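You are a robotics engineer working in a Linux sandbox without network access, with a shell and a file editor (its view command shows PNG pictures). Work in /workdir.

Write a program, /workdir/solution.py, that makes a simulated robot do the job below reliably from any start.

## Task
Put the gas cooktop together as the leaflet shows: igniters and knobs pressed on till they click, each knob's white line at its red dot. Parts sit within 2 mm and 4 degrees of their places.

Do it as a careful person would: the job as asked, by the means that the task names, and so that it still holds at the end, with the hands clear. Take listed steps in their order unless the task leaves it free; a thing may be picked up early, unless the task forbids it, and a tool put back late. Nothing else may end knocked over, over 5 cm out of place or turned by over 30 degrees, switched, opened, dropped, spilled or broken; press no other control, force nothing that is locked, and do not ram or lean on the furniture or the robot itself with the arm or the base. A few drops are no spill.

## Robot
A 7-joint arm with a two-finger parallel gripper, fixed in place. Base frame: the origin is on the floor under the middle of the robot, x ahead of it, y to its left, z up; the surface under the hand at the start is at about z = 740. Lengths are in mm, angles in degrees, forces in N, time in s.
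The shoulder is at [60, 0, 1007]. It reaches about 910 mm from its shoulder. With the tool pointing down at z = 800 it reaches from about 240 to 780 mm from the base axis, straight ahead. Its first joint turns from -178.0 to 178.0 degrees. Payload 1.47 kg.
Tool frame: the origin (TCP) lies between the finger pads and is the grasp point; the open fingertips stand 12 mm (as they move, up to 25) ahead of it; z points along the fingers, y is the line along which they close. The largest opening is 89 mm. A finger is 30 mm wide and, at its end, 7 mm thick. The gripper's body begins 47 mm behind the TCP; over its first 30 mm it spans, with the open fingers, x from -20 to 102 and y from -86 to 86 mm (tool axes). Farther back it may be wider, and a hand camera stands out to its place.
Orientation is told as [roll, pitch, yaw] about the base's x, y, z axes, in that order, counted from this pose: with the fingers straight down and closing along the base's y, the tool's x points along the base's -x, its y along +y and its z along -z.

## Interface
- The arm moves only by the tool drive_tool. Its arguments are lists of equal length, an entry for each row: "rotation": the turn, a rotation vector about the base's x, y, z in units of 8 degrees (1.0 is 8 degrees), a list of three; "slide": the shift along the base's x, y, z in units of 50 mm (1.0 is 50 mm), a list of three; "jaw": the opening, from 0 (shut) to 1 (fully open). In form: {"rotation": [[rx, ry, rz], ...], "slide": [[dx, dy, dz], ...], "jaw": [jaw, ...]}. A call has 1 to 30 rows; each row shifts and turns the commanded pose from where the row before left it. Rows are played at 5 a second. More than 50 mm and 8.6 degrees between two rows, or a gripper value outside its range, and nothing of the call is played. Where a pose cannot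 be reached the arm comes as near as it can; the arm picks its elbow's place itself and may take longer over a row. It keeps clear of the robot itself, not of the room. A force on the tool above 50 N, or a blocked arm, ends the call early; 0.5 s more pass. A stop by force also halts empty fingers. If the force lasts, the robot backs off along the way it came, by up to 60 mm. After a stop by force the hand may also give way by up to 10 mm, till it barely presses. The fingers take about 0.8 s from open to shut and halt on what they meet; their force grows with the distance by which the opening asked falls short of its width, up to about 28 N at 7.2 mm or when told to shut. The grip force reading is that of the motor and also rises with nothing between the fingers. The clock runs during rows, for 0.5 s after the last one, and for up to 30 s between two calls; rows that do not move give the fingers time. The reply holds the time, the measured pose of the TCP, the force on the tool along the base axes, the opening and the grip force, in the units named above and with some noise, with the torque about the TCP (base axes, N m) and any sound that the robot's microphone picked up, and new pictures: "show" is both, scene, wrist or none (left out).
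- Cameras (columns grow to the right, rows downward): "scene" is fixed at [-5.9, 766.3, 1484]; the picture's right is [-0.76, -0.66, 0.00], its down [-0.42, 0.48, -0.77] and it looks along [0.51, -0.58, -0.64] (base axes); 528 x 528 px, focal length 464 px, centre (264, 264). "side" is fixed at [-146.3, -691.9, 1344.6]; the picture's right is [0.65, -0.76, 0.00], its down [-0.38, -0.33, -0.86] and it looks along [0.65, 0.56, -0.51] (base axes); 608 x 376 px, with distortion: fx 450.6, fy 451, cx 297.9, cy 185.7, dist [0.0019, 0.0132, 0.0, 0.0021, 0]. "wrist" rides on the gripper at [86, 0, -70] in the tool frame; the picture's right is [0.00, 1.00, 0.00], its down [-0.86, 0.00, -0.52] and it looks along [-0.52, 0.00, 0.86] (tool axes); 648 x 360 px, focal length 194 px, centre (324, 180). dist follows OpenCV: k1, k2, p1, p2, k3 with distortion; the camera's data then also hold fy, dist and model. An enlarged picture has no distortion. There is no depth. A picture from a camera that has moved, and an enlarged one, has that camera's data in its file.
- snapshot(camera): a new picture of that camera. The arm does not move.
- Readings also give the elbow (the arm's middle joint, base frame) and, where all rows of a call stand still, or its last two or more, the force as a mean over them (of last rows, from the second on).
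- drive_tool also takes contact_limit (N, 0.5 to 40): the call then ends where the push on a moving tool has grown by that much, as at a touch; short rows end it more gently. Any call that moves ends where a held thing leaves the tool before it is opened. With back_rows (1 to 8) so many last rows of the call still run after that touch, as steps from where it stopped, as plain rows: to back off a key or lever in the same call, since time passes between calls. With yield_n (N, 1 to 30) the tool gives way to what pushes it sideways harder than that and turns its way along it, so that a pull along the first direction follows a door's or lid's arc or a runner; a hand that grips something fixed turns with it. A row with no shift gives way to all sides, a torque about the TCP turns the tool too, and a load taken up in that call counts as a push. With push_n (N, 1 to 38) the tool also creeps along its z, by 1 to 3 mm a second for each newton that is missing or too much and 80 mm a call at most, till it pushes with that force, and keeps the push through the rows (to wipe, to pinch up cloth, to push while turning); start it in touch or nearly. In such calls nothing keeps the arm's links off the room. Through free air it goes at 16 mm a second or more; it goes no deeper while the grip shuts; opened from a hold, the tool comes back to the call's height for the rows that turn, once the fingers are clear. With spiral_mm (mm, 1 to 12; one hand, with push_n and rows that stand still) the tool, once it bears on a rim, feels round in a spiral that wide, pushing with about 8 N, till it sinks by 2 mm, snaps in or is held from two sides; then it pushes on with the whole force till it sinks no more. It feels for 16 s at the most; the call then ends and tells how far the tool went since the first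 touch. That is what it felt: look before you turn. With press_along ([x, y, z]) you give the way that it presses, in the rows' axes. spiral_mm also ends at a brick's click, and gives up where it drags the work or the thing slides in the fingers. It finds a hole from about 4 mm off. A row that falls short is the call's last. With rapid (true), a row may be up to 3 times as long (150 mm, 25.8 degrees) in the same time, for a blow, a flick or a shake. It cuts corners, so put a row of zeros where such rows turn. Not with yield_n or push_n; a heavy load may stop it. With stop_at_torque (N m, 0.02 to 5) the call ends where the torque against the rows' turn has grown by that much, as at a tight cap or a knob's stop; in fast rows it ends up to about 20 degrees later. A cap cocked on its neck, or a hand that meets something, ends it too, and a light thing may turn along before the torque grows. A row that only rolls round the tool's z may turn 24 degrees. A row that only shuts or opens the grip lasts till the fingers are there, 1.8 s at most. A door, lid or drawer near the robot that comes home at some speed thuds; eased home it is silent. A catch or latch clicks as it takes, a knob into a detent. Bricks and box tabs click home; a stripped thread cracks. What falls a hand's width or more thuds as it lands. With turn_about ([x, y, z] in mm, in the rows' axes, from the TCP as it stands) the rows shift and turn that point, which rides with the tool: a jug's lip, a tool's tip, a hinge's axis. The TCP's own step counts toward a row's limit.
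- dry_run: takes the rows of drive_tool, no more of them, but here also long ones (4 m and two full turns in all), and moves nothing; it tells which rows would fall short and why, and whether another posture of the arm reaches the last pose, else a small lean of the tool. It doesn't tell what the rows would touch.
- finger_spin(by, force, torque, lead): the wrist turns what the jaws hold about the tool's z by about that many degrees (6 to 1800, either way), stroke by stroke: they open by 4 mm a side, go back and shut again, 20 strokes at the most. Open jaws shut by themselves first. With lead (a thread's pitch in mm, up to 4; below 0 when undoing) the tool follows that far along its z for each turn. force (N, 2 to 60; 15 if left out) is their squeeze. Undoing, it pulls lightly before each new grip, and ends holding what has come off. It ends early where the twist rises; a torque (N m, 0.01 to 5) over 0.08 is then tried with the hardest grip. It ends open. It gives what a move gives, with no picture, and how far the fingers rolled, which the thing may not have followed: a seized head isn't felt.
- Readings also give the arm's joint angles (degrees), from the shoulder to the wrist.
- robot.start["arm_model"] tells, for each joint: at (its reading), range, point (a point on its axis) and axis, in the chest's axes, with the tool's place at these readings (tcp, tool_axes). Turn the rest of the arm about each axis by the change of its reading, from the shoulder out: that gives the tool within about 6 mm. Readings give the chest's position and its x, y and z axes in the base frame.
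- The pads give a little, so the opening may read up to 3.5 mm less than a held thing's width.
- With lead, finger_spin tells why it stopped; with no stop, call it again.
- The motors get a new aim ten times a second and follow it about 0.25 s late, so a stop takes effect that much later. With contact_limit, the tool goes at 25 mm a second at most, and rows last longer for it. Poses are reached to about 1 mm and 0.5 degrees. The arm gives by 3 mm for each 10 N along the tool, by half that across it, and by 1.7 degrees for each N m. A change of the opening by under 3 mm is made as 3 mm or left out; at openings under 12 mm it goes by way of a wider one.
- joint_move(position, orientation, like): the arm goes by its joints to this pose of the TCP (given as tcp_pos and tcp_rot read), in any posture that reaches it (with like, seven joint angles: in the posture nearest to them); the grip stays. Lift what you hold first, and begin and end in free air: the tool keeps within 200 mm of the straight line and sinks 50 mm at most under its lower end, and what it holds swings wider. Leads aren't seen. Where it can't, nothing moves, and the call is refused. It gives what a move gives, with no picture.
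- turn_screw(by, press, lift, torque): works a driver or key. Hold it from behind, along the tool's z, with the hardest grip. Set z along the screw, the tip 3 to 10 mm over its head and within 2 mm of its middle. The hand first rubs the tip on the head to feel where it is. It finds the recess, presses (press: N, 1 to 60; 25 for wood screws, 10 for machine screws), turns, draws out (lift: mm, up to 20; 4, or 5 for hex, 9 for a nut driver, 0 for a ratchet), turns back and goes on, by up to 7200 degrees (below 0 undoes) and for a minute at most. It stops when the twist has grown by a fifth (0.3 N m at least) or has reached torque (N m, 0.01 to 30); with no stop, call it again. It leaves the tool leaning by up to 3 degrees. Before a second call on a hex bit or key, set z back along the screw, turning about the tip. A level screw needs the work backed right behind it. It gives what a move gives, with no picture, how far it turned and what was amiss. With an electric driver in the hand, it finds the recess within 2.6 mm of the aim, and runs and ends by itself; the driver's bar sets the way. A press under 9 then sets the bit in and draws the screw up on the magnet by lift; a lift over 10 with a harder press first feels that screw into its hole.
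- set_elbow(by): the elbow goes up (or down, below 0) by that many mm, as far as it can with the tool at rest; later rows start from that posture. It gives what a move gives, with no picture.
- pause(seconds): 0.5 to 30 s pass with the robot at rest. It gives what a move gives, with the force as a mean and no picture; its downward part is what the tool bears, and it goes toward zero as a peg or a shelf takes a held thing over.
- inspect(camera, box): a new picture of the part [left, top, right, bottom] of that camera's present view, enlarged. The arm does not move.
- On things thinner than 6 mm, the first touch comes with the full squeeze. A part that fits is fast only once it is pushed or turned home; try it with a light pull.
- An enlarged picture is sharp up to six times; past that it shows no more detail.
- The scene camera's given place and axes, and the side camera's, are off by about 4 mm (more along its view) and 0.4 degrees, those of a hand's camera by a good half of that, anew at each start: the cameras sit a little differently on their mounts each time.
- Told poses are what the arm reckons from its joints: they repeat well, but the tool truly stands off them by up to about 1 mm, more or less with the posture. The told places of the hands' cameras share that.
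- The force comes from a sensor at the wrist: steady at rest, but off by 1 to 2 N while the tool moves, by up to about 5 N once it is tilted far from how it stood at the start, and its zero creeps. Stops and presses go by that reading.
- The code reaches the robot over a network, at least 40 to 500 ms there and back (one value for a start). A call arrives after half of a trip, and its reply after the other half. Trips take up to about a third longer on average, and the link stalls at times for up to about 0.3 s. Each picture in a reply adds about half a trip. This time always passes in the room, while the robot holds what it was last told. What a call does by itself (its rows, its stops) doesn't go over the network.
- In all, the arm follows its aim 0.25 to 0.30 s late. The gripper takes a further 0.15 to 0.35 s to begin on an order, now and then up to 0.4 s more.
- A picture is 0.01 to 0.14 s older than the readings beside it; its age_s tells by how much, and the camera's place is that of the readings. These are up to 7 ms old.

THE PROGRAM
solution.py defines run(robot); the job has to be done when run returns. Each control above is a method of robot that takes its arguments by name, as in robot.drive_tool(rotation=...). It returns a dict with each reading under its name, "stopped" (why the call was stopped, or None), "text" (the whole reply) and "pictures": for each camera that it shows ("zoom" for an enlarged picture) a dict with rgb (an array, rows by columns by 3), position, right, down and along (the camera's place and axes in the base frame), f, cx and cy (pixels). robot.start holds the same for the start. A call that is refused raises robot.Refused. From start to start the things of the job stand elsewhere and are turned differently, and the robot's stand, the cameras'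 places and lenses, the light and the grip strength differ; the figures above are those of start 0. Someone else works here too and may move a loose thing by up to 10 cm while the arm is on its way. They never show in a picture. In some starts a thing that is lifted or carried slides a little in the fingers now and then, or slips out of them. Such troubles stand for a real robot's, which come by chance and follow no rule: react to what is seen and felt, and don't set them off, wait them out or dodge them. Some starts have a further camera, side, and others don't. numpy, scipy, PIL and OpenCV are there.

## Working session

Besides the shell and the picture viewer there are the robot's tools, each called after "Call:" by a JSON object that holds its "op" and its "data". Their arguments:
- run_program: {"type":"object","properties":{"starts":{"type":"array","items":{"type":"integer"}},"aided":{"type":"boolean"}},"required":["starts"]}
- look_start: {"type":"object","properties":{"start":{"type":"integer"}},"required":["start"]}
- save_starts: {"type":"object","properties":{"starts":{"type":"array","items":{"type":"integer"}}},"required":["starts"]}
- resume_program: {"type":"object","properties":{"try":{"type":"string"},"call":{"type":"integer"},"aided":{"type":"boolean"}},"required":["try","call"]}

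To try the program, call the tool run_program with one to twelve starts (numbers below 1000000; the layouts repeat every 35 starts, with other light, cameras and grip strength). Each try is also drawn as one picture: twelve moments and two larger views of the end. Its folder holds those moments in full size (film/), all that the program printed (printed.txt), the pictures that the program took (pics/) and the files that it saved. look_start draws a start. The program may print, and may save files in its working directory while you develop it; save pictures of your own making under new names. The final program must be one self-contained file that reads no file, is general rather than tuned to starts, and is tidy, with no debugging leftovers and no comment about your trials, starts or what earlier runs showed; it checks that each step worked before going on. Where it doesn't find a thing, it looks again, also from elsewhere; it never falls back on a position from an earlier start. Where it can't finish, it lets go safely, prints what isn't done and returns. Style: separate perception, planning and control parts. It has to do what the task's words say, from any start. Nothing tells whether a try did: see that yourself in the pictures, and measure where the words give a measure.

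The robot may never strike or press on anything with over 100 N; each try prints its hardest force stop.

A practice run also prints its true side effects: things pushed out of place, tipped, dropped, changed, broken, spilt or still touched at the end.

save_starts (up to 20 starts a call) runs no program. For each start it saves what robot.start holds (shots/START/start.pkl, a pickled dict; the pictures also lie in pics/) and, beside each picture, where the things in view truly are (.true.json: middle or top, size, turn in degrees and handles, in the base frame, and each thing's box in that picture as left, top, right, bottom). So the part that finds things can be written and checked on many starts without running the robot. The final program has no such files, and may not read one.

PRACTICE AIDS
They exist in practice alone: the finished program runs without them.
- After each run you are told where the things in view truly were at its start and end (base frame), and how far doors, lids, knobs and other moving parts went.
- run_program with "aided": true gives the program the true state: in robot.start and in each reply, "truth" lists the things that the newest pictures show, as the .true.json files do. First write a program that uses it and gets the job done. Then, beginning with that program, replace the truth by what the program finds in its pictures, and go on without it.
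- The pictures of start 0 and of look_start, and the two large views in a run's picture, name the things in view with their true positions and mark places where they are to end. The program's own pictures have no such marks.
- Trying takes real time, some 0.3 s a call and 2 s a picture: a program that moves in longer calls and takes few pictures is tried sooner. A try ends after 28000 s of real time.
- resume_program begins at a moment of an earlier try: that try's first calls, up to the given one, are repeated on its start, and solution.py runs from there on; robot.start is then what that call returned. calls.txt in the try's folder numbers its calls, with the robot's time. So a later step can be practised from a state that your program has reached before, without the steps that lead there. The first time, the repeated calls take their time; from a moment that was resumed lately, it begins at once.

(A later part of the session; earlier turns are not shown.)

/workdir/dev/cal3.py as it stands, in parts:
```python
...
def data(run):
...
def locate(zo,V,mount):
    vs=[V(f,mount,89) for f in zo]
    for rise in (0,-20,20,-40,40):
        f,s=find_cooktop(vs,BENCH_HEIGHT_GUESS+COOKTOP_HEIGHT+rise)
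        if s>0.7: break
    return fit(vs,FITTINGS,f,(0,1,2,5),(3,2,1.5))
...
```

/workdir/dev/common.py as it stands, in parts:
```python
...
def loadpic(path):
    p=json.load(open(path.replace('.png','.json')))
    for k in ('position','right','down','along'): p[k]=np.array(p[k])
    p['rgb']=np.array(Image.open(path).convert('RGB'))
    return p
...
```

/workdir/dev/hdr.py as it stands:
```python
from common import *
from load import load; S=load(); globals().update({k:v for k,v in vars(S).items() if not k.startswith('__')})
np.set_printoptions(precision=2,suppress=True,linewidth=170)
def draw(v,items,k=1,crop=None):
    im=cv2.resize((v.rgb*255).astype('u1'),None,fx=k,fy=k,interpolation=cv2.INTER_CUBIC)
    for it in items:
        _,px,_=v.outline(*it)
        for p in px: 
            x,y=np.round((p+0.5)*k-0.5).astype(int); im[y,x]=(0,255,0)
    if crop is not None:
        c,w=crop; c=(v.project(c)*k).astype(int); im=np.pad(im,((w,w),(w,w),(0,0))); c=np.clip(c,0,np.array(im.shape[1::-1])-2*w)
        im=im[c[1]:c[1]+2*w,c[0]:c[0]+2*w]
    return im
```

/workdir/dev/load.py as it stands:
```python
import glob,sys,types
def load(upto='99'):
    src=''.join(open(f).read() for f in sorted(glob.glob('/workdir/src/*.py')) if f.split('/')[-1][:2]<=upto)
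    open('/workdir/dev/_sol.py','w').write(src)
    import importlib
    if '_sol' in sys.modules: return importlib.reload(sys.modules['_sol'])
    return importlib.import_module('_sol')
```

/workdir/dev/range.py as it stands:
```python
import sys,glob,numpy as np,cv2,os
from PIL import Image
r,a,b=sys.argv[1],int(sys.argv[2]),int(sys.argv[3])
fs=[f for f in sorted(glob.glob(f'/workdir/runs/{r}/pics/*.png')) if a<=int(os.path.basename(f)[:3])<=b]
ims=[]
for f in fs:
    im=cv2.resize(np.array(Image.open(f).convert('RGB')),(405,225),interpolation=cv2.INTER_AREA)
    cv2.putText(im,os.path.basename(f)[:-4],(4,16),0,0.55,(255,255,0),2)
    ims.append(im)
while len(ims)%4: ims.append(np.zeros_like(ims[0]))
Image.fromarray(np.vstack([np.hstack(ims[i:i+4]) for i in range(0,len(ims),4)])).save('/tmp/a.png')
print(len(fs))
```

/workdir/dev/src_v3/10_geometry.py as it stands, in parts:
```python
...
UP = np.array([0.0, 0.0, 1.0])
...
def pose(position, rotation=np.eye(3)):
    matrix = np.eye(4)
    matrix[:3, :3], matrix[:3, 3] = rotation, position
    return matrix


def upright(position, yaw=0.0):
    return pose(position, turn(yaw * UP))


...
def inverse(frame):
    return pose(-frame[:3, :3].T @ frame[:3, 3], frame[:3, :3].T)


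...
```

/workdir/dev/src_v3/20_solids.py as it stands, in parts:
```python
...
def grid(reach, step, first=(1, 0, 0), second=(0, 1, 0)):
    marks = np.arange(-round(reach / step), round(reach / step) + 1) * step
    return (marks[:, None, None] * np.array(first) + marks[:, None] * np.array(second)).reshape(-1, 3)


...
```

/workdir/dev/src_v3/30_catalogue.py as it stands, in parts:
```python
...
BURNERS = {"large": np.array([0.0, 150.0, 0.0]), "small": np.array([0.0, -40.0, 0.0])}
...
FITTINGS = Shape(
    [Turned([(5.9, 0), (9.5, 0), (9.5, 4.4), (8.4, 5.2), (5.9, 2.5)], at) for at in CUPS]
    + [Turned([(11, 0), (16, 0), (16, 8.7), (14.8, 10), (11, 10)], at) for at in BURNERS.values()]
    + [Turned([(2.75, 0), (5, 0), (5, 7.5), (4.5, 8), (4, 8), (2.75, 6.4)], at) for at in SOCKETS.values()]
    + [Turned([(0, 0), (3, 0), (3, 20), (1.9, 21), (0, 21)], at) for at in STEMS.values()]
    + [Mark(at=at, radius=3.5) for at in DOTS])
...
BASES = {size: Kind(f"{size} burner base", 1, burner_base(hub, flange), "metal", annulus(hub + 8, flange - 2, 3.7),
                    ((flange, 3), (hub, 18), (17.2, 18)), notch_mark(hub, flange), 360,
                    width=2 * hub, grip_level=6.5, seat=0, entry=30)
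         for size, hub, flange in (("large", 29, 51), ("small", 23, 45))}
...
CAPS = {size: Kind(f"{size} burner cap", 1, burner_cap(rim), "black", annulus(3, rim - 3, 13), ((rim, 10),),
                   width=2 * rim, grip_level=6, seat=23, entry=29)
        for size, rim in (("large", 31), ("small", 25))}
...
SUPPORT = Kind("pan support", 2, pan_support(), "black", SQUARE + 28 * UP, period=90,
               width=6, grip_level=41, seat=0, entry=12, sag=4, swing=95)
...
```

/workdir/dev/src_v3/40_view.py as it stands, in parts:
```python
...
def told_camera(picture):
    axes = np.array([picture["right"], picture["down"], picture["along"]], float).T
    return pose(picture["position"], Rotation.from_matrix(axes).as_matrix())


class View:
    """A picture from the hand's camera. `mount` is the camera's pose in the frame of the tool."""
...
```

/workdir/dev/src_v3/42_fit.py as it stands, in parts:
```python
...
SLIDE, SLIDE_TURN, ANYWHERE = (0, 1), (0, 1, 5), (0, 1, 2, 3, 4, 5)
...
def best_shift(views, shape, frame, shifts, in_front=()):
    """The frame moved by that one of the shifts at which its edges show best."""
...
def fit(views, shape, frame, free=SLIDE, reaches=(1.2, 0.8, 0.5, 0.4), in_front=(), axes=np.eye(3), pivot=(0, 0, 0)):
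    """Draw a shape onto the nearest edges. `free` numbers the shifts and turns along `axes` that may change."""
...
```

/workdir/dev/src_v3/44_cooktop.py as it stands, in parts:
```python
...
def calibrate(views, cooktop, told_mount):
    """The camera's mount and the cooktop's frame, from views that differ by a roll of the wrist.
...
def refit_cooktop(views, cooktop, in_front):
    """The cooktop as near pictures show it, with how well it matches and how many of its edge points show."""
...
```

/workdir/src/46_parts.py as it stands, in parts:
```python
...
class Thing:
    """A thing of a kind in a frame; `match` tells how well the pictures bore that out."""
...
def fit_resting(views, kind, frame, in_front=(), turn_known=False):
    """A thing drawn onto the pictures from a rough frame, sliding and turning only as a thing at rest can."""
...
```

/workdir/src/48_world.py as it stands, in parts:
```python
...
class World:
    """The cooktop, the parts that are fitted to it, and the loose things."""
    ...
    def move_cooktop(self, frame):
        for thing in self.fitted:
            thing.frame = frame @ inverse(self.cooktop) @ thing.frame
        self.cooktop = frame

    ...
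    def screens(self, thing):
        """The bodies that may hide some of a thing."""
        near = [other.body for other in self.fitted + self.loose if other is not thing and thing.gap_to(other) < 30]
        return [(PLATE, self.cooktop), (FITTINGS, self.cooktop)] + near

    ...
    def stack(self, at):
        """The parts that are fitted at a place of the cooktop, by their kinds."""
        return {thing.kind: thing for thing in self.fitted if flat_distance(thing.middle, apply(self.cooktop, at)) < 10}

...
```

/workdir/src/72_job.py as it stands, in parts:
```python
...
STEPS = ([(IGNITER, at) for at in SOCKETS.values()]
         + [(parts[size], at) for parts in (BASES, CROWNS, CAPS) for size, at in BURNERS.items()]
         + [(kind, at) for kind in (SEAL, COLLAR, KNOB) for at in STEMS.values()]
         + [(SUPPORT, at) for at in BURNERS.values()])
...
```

View /tmp/a.png

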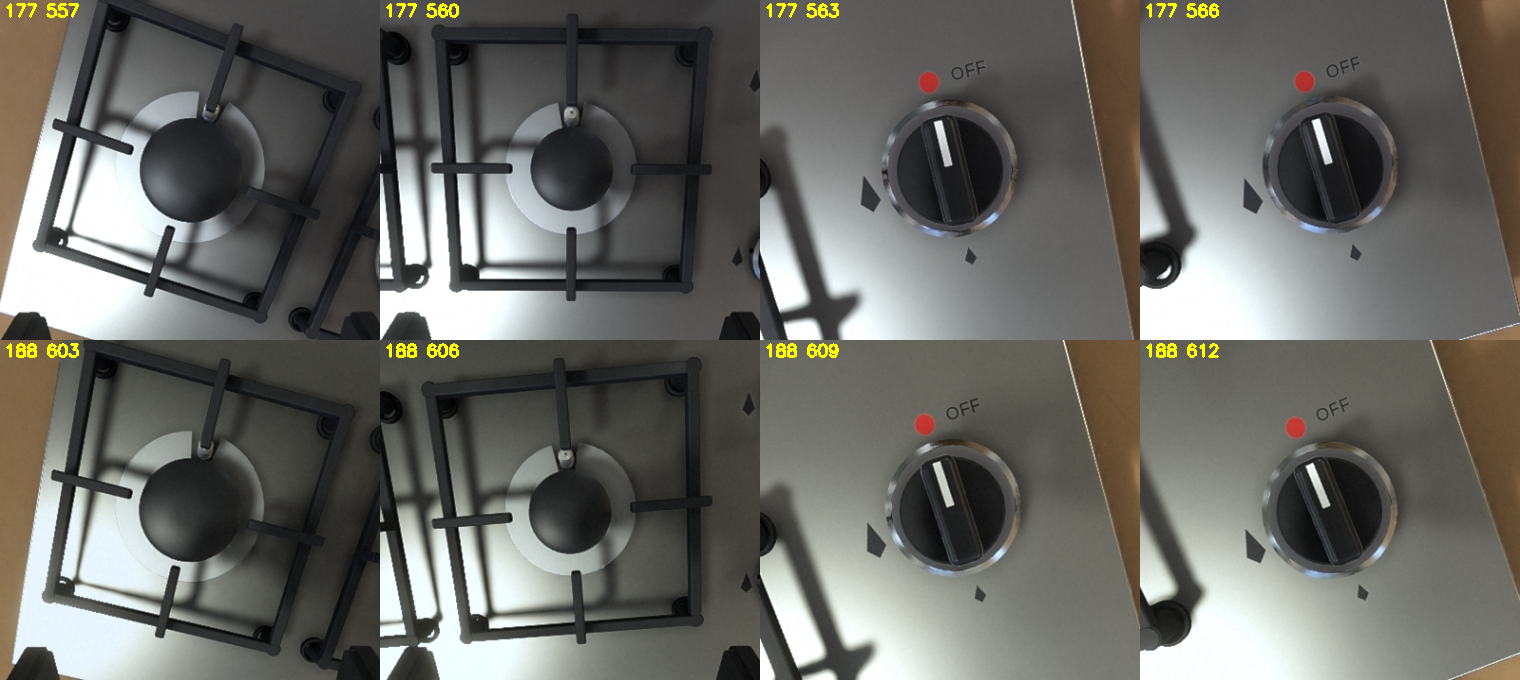

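```bash
cd /workdir/dev; cat > m188.py <<'E'
from hdr import *
import sys
for run,f,size,c in (('080_start188','603','large',(620.4,-8.4,779.2)),('080_start188','606','small',(620.4,-8.4,779.2))):
    p=loadpic(glob.glob(f'/workdir/runs/{run}/pics/{f}_*.png')[0]); v=View(p,told_camera(p),np.eye(4))
    ct=upright(c,0)
    sup=(SUPPORT.shape,ct@pose(BURNERS[size]))
    ct=best_shift([v],FITTINGS,ct,grid(12,0.5))
    base=fit([v],BASES[size].shape,ct@pose(BURNERS[size]),SLIDE,(3,2,1,.6),[(CAPS[size].shape,ct@pose(BURNERS[size]+23*UP))])
    ct=fit([v],FITTINGS,ct,SLIDE_TURN,(2,1.2,.8,.5),[(SUPPORT.shape,ct@pose(BURNERS[size])),(BASES[size].shape,base)])
    cap=fit_resting([v],CAPS[size],ct@pose(BURNERS[size]+23*UP),[],True)
    print(size,'cap off burner centre',np.round((inverse(ct)@cap.frame)[:2,3]-BURNERS[size][:2],2),round(cap.match,2),'base',np.round((inverse(ct)@base)[:2,3]-BURNERS[size][:2],2))
E
python m188.py; cd ..; python dev/range.py 080_start177 395 500
```

```text
large cap off burner centre [-2.2  -2.63] 0.56 base [-0.93 -0.35]
small cap off burner centre [-0.13 -1.84] 0.63 base [-0.37 -0.61]
18
```

View /tmp/a.png

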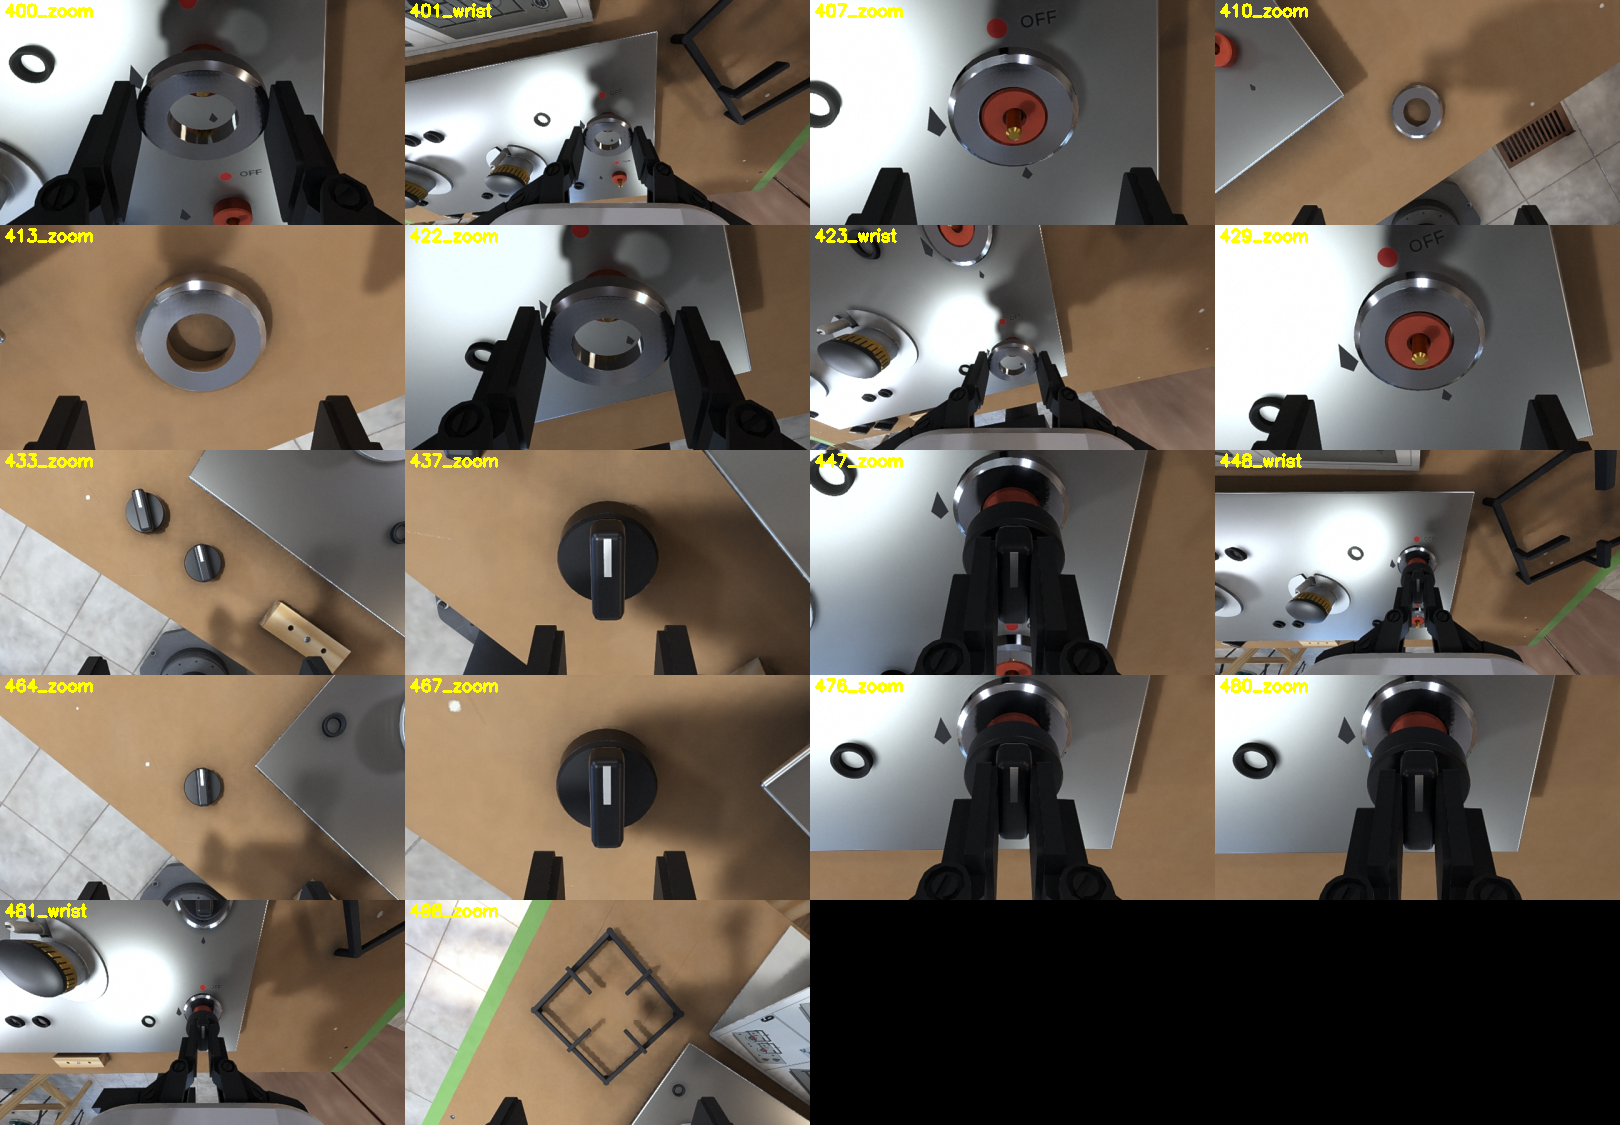

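```bash
cd /workdir/dev; cat cal4.py | head -40; ls ../runs/080_start188/pics | head -14; cat ../src/44_cooktop.py | sed -n 75,133p
```

```text
from cal3 import *
ref=pickle.load(open('/tmp/cal_new.pkl','rb'))
rng=np.random.default_rng(int(sys.argv[1]))
for run in list(ref)[int(sys.argv[1])::2][:20]:
    told,zo,cal,V=data(run); _,m0,c0=ref[run]
    along=m0[:3,2]; side=unit(np.cross(along,rng.normal(size=3)))
    err=np.r_[rng.choice([-1,1])*rng.uniform(9,16)*along+rng.uniform(4,8)*side, rng.normal(0,0.4,2),0]
    bad=moved(m0,err)
    f=locate(zo,V,bad); g=f.copy(); g[2,3]=779.2
    vs=[V(x,bad,14) for x in cal]
    m,c=calibrate(vs,g,bad)
    print(run[-3:],err[:3].round(0),'seen z',round(f[2,3]),'->',change_between(m0,m)[:5],change_between(c0,c)[[0,1,5]],round(edge_match(vs,FITTINGS,c),2),flush=True)
000_scene.json
000_scene.png
000_side.json
000_side.png
000_wrist.json
000_wrist.png
003_zoom.json
003_zoom.png
007_zoom.json
007_zoom.png
010_zoom.json
010_zoom.png
023_wrist.json
023_wrist.png
        for scores, at in pattern:
            offset = np.round(plan.cells(turn(yaw * UP) @ (at - middle)))
            total += cv2.warpAffine(scores, np.c_[np.eye(2), -offset], scores.shape[::-1], flags=cv2.INTER_NEAREST)
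        if total.max() > best[0]:
            best = total.max(), yaw, plan.places[np.unravel_index(total.argmax(), total.shape)]
    score, yaw, place = best
    frames = [upright([*place, height], yaw + half_turn) @ pose(-middle) for half_turn in (0, 180)]
    frames = [fit(views, FITTINGS, frame, SLIDE_TURN, (3, 2, 1.5)) for frame in frames]
    frame = max(frames, key=lambda f: edge_match(views, FITTINGS, f) + edge_match(views, PLATE, f))
    return frame, float(score) / len(pattern)


def trace_fittings(view, cooktop, reach):
    """Points of the cooktop's fittings, and where they show in a view whose camera may be off by `reach`."""
    depths = np.outer(ticks(-1.5 * reach, 1.5 * reach, 2), view.frame[:3, 2])
    frame = best_shift([view], FITTINGS, cooktop, (depths[:, None] + grid(reach, 1)).reshape(-1, 3))
    frame = fit([view], FITTINGS, frame, (0, 1, 2, 5), (2, 1.5, 1))
    frame = fit([view], FITTINGS, frame, ANYWHERE, (1, 0.7, 0.5, 0.5))
    points, pixels, _ = view.outline(FITTINGS, frame)
    return points[::10], pixels[::10]


def calibrate(views, cooktop, told_mount):
    """The camera's mount and the cooktop's frame, from views that differ by a roll of the wrist.

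    Such views tell neither the camera's turn about the tool's z, which is left as told,
    nor its height from that of the cooktop, which must therefore be a felt one.
    """
    def unpack(x):
        mount = moved(told_mount, x[:6])
        for view in views:
            view.remount(mount)
        return mount, moved(cooktop, np.insert(x[6:], 2, 0))

    def misses(x, traces):
        _, frame = unpack(x)
        found = [view.project(apply(frame, points)) - pixels for view, (points, pixels) in zip(views, traces)]
        return np.r_[x[:3] / 10, x[3:6], x[8:10], 300 * x[5], np.concatenate(found).ravel()]

    changes = np.zeros(11)
    for reach in (14, 5, 0):
        _, frame = unpack(changes)
        traces = [trace_fittings(view, frame, reach) for view in views]
        changes = optimize.least_squares(misses, changes, args=(traces,)).x
    mount, frame = unpack(changes)
    return mount, upright(frame[:3, 3], yaw_of(frame))


def refit_cooktop(views, cooktop, in_front):
    """The cooktop as near pictures show it, with how well it matches and how many of its edge points show."""
    middle = views[0].on_plane(views[0].size / 2, cooktop[2, 3])
    pivot = apply(inverse(cooktop), middle)
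    frame = best_shift(views, FITTINGS, cooktop, grid(5, 0.7), in_front)
    frame = fit(views, FITTINGS, frame, SLIDE_TURN, (2, 1.2), in_front, pivot=pivot)
    frame = fit(views, FITTINGS, frame, (0, 1, 2, 5), (0.8, 0.6, 0.5), in_front, pivot=pivot)
    shown = sum(len(view.outline(FITTINGS, frame, in_front)[0]) for view in views)
    return frame, edge_match(views, FITTINGS, frame, in_front), shown
```

```bash
cd /workdir/dev; sed -n 1,40p cal3.py
```

```text
from hdr import *
import sys,os,time
def tool_of(r):
    return pose(r['tcp_pos'],Rotation.from_euler('xyz',r['tcp_rot'],degrees=True).as_matrix()@FINGERS_DOWN)
def data(run):
    n=int(run.split('start')[1]); st=start(n)
    told=inverse(tool_of(st))@told_camera(st['pictures']['wrist'])
    fs=[f for f in sorted(glob.glob(f'/workdir/runs/{run}/pics/*.png')) if not os.path.basename(f).startswith('000')]
    cal=[f for f in fs if 'wrist' in os.path.basename(f)][:4]
    zo=[f for f in fs if f<cal[0]][-3:]
    def V(f,mount,opening):
        p=loadpic(f); tool=told_camera(p)@inverse(told)
        v=View(p,tool,mount); v.mask(hand_shape(opening),tool); return v
    return told,zo,cal,V
def locate(zo,V,mount):
    vs=[V(f,mount,89) for f in zo]
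    for rise in (0,-20,20,-40,40):
        f,s=find_cooktop(vs,BENCH_HEIGHT_GUESS+COOKTOP_HEIGHT+rise)
        if s>0.7: break
    return fit(vs,FITTINGS,f,(0,1,2,5),(3,2,1.5))
def runs():
    seen={}
    for r in sorted(glob.glob('/workdir/runs/*start1[0-9][0-9]')):
        n=int(r.split('start')[1])
        if n not in seen and len(glob.glob(r+'/pics/*.png'))>30: seen[n]=os.path.basename(r)
    return list(seen.values())
if __name__=='__main__':
    out={}
    for run in runs():
        told,zo,cal,V=data(run)
        f=locate(zo,V,told); g=f.copy(); g[2,3]=779.2
        vs=[V(x,told,14) for x in cal]; t=time.time()
        m,c=calibrate(vs,g,told)
        out[run]=(f,m,c)
        print(run,round(f[2,3],1),change_between(told,m)[:5],np.round(c[:2,3]-f[:2,3],1),round(edge_match(vs,FITTINGS,c),2),round(time.time()-t,1),flush=True)
    pickle.dump(out,open(sys.argv[1],'wb'))
```

Call:
{"op": "save_starts", "data": {"starts": [177,178,179,180,181,182,183,184,185,186,187,188]}}

```text
shots/177: start.pkl, pics/000_scene.true.json, pics/000_wrist.true.json, pics/000_side.true.json
shots/178: start.pkl, pics/000_scene.true.json, pics/000_wrist.true.json, pics/000_side.true.json
shots/179: start.pkl, pics/000_scene.true.json, pics/000_wrist.true.json, pics/000_side.true.json
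shots/180: start.pkl, pics/000_scene.true.json, pics/000_wrist.true.json, pics/000_side.true.json
shots/181: start.pkl, pics/000_scene.true.json, pics/000_wrist.true.json, pics/000_side.true.json
shots/182: start.pkl, pics/000_scene.true.json, pics/000_wrist.true.json, pics/000_side.true.json
shots/183: start.pkl, pics/000_scene.true.json, pics/000_wrist.true.json, pics/000_side.true.json
shots/184: start.pkl, pics/000_scene.true.json, pics/000_wrist.true.json, pics/000_side.true.json
shots/185: start.pkl, pics/000_scene.true.json, pics/000_wrist.true.json, pics/000_side.true.json
shots/186: start.pkl, pics/000_scene.true.json, pics/000_wrist.true.json, pics/000_side.true.json
shots/187: start.pkl, pics/000_scene.true.json, pics/000_wrist.true.json, pics/000_side.true.json
shots/188: start.pkl, pics/000_scene.true.json, pics/000_wrist.true.json, pics/000_side.true.json
```

```bash
cd /workdir/dev; cat > mcap.py <<'E'
"""offsets of the caps from the burner centres in the last look of final-build tries"""
from cal3 import *
for run in sys.argv[1:]:
    told,zo,cal,V=data(run)
    f=locate(zo,V,told); f[2,3]=779.2
    m,ct=calibrate([V(x,told,14) for x in cal],f,told)
    fs=sorted(glob.glob(f'/workdir/runs/{run}/pics/*.png'))[-4:-2]; out=[]
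    for file,size in zip(fs,BURNERS):
        W=World(ct); W.fitted=[Thing(k,ct@pose(at+k.seat*UP)) for k,at in STEPS]
        v=V(file,m,89)
        fr,match,_=refit_cooktop([v],W.cooktop,[t.body for t in W.fitted]); W.move_cooktop(fr)
        cap=W.stack(BURNERS[size])[CAPS[size]]
        s=fit_resting([v],cap.kind,cap.frame,W.screens(cap),True)
        d=(inverse(W.cooktop)@s.frame)[:2,3]-BURNERS[size][:2]
        out.append(f'{size} {np.round(d,1)} |{np.linalg.norm(d):.1f}| match {s.match:.2f}')
    print(run,*out,sep='  ',flush=True)
E
python mcap.py $(cd ../runs; ls -d 080_*)
```

```text
080_start177  large [ 0.5 -0.4] |0.6| match 0.81  small [ 0.4 -0.3] |0.6| match 0.89
080_start178  large [1.1 0.2] |1.2| match 0.78  small [0.6 0.4] |0.7| match 0.86
080_start179  large [ 0.8 -1.1] |1.3| match 0.77  small [0.4 0.8] |0.9| match 0.88
080_start180  large [0.3 0.1] |0.4| match 0.83  small [ 0.6 -0.3] |0.7| match 0.85
080_start181  large [ 0.9 -0.5] |1.0| match 0.80  small [0.4 0. ] |0.4| match 0.86
080_start182  large [ 1.1 -0.5] |1.2| match 0.75  small [1.  0.2] |1.0| match 0.86
080_start183  large [0.9 0.4] |1.0| match 0.87  small [ 0.3 -0.6] |0.7| match 0.88
080_start184  large [1.3 0.1] |1.3| match 0.79  small [0.2 0. ] |0.2| match 0.87
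080_start185  large [ 1. -1.] |1.5| match 0.79  small [ 0.6 -0. ] |0.6| match 0.88
080_start186  large [ 0.2 -0.3] |0.4| match 0.80  small [ 0.3 -0.9] |0.9| match 0.88
080_start187  large [1.3 0.1] |1.3| match 0.80  small [-0.2 -0.1] |0.2| match 0.87
080_start188  large [-0.1 -0.4] |0.4| match 0.77  small [-0.3  0.5] |0.6| match 0.88
```

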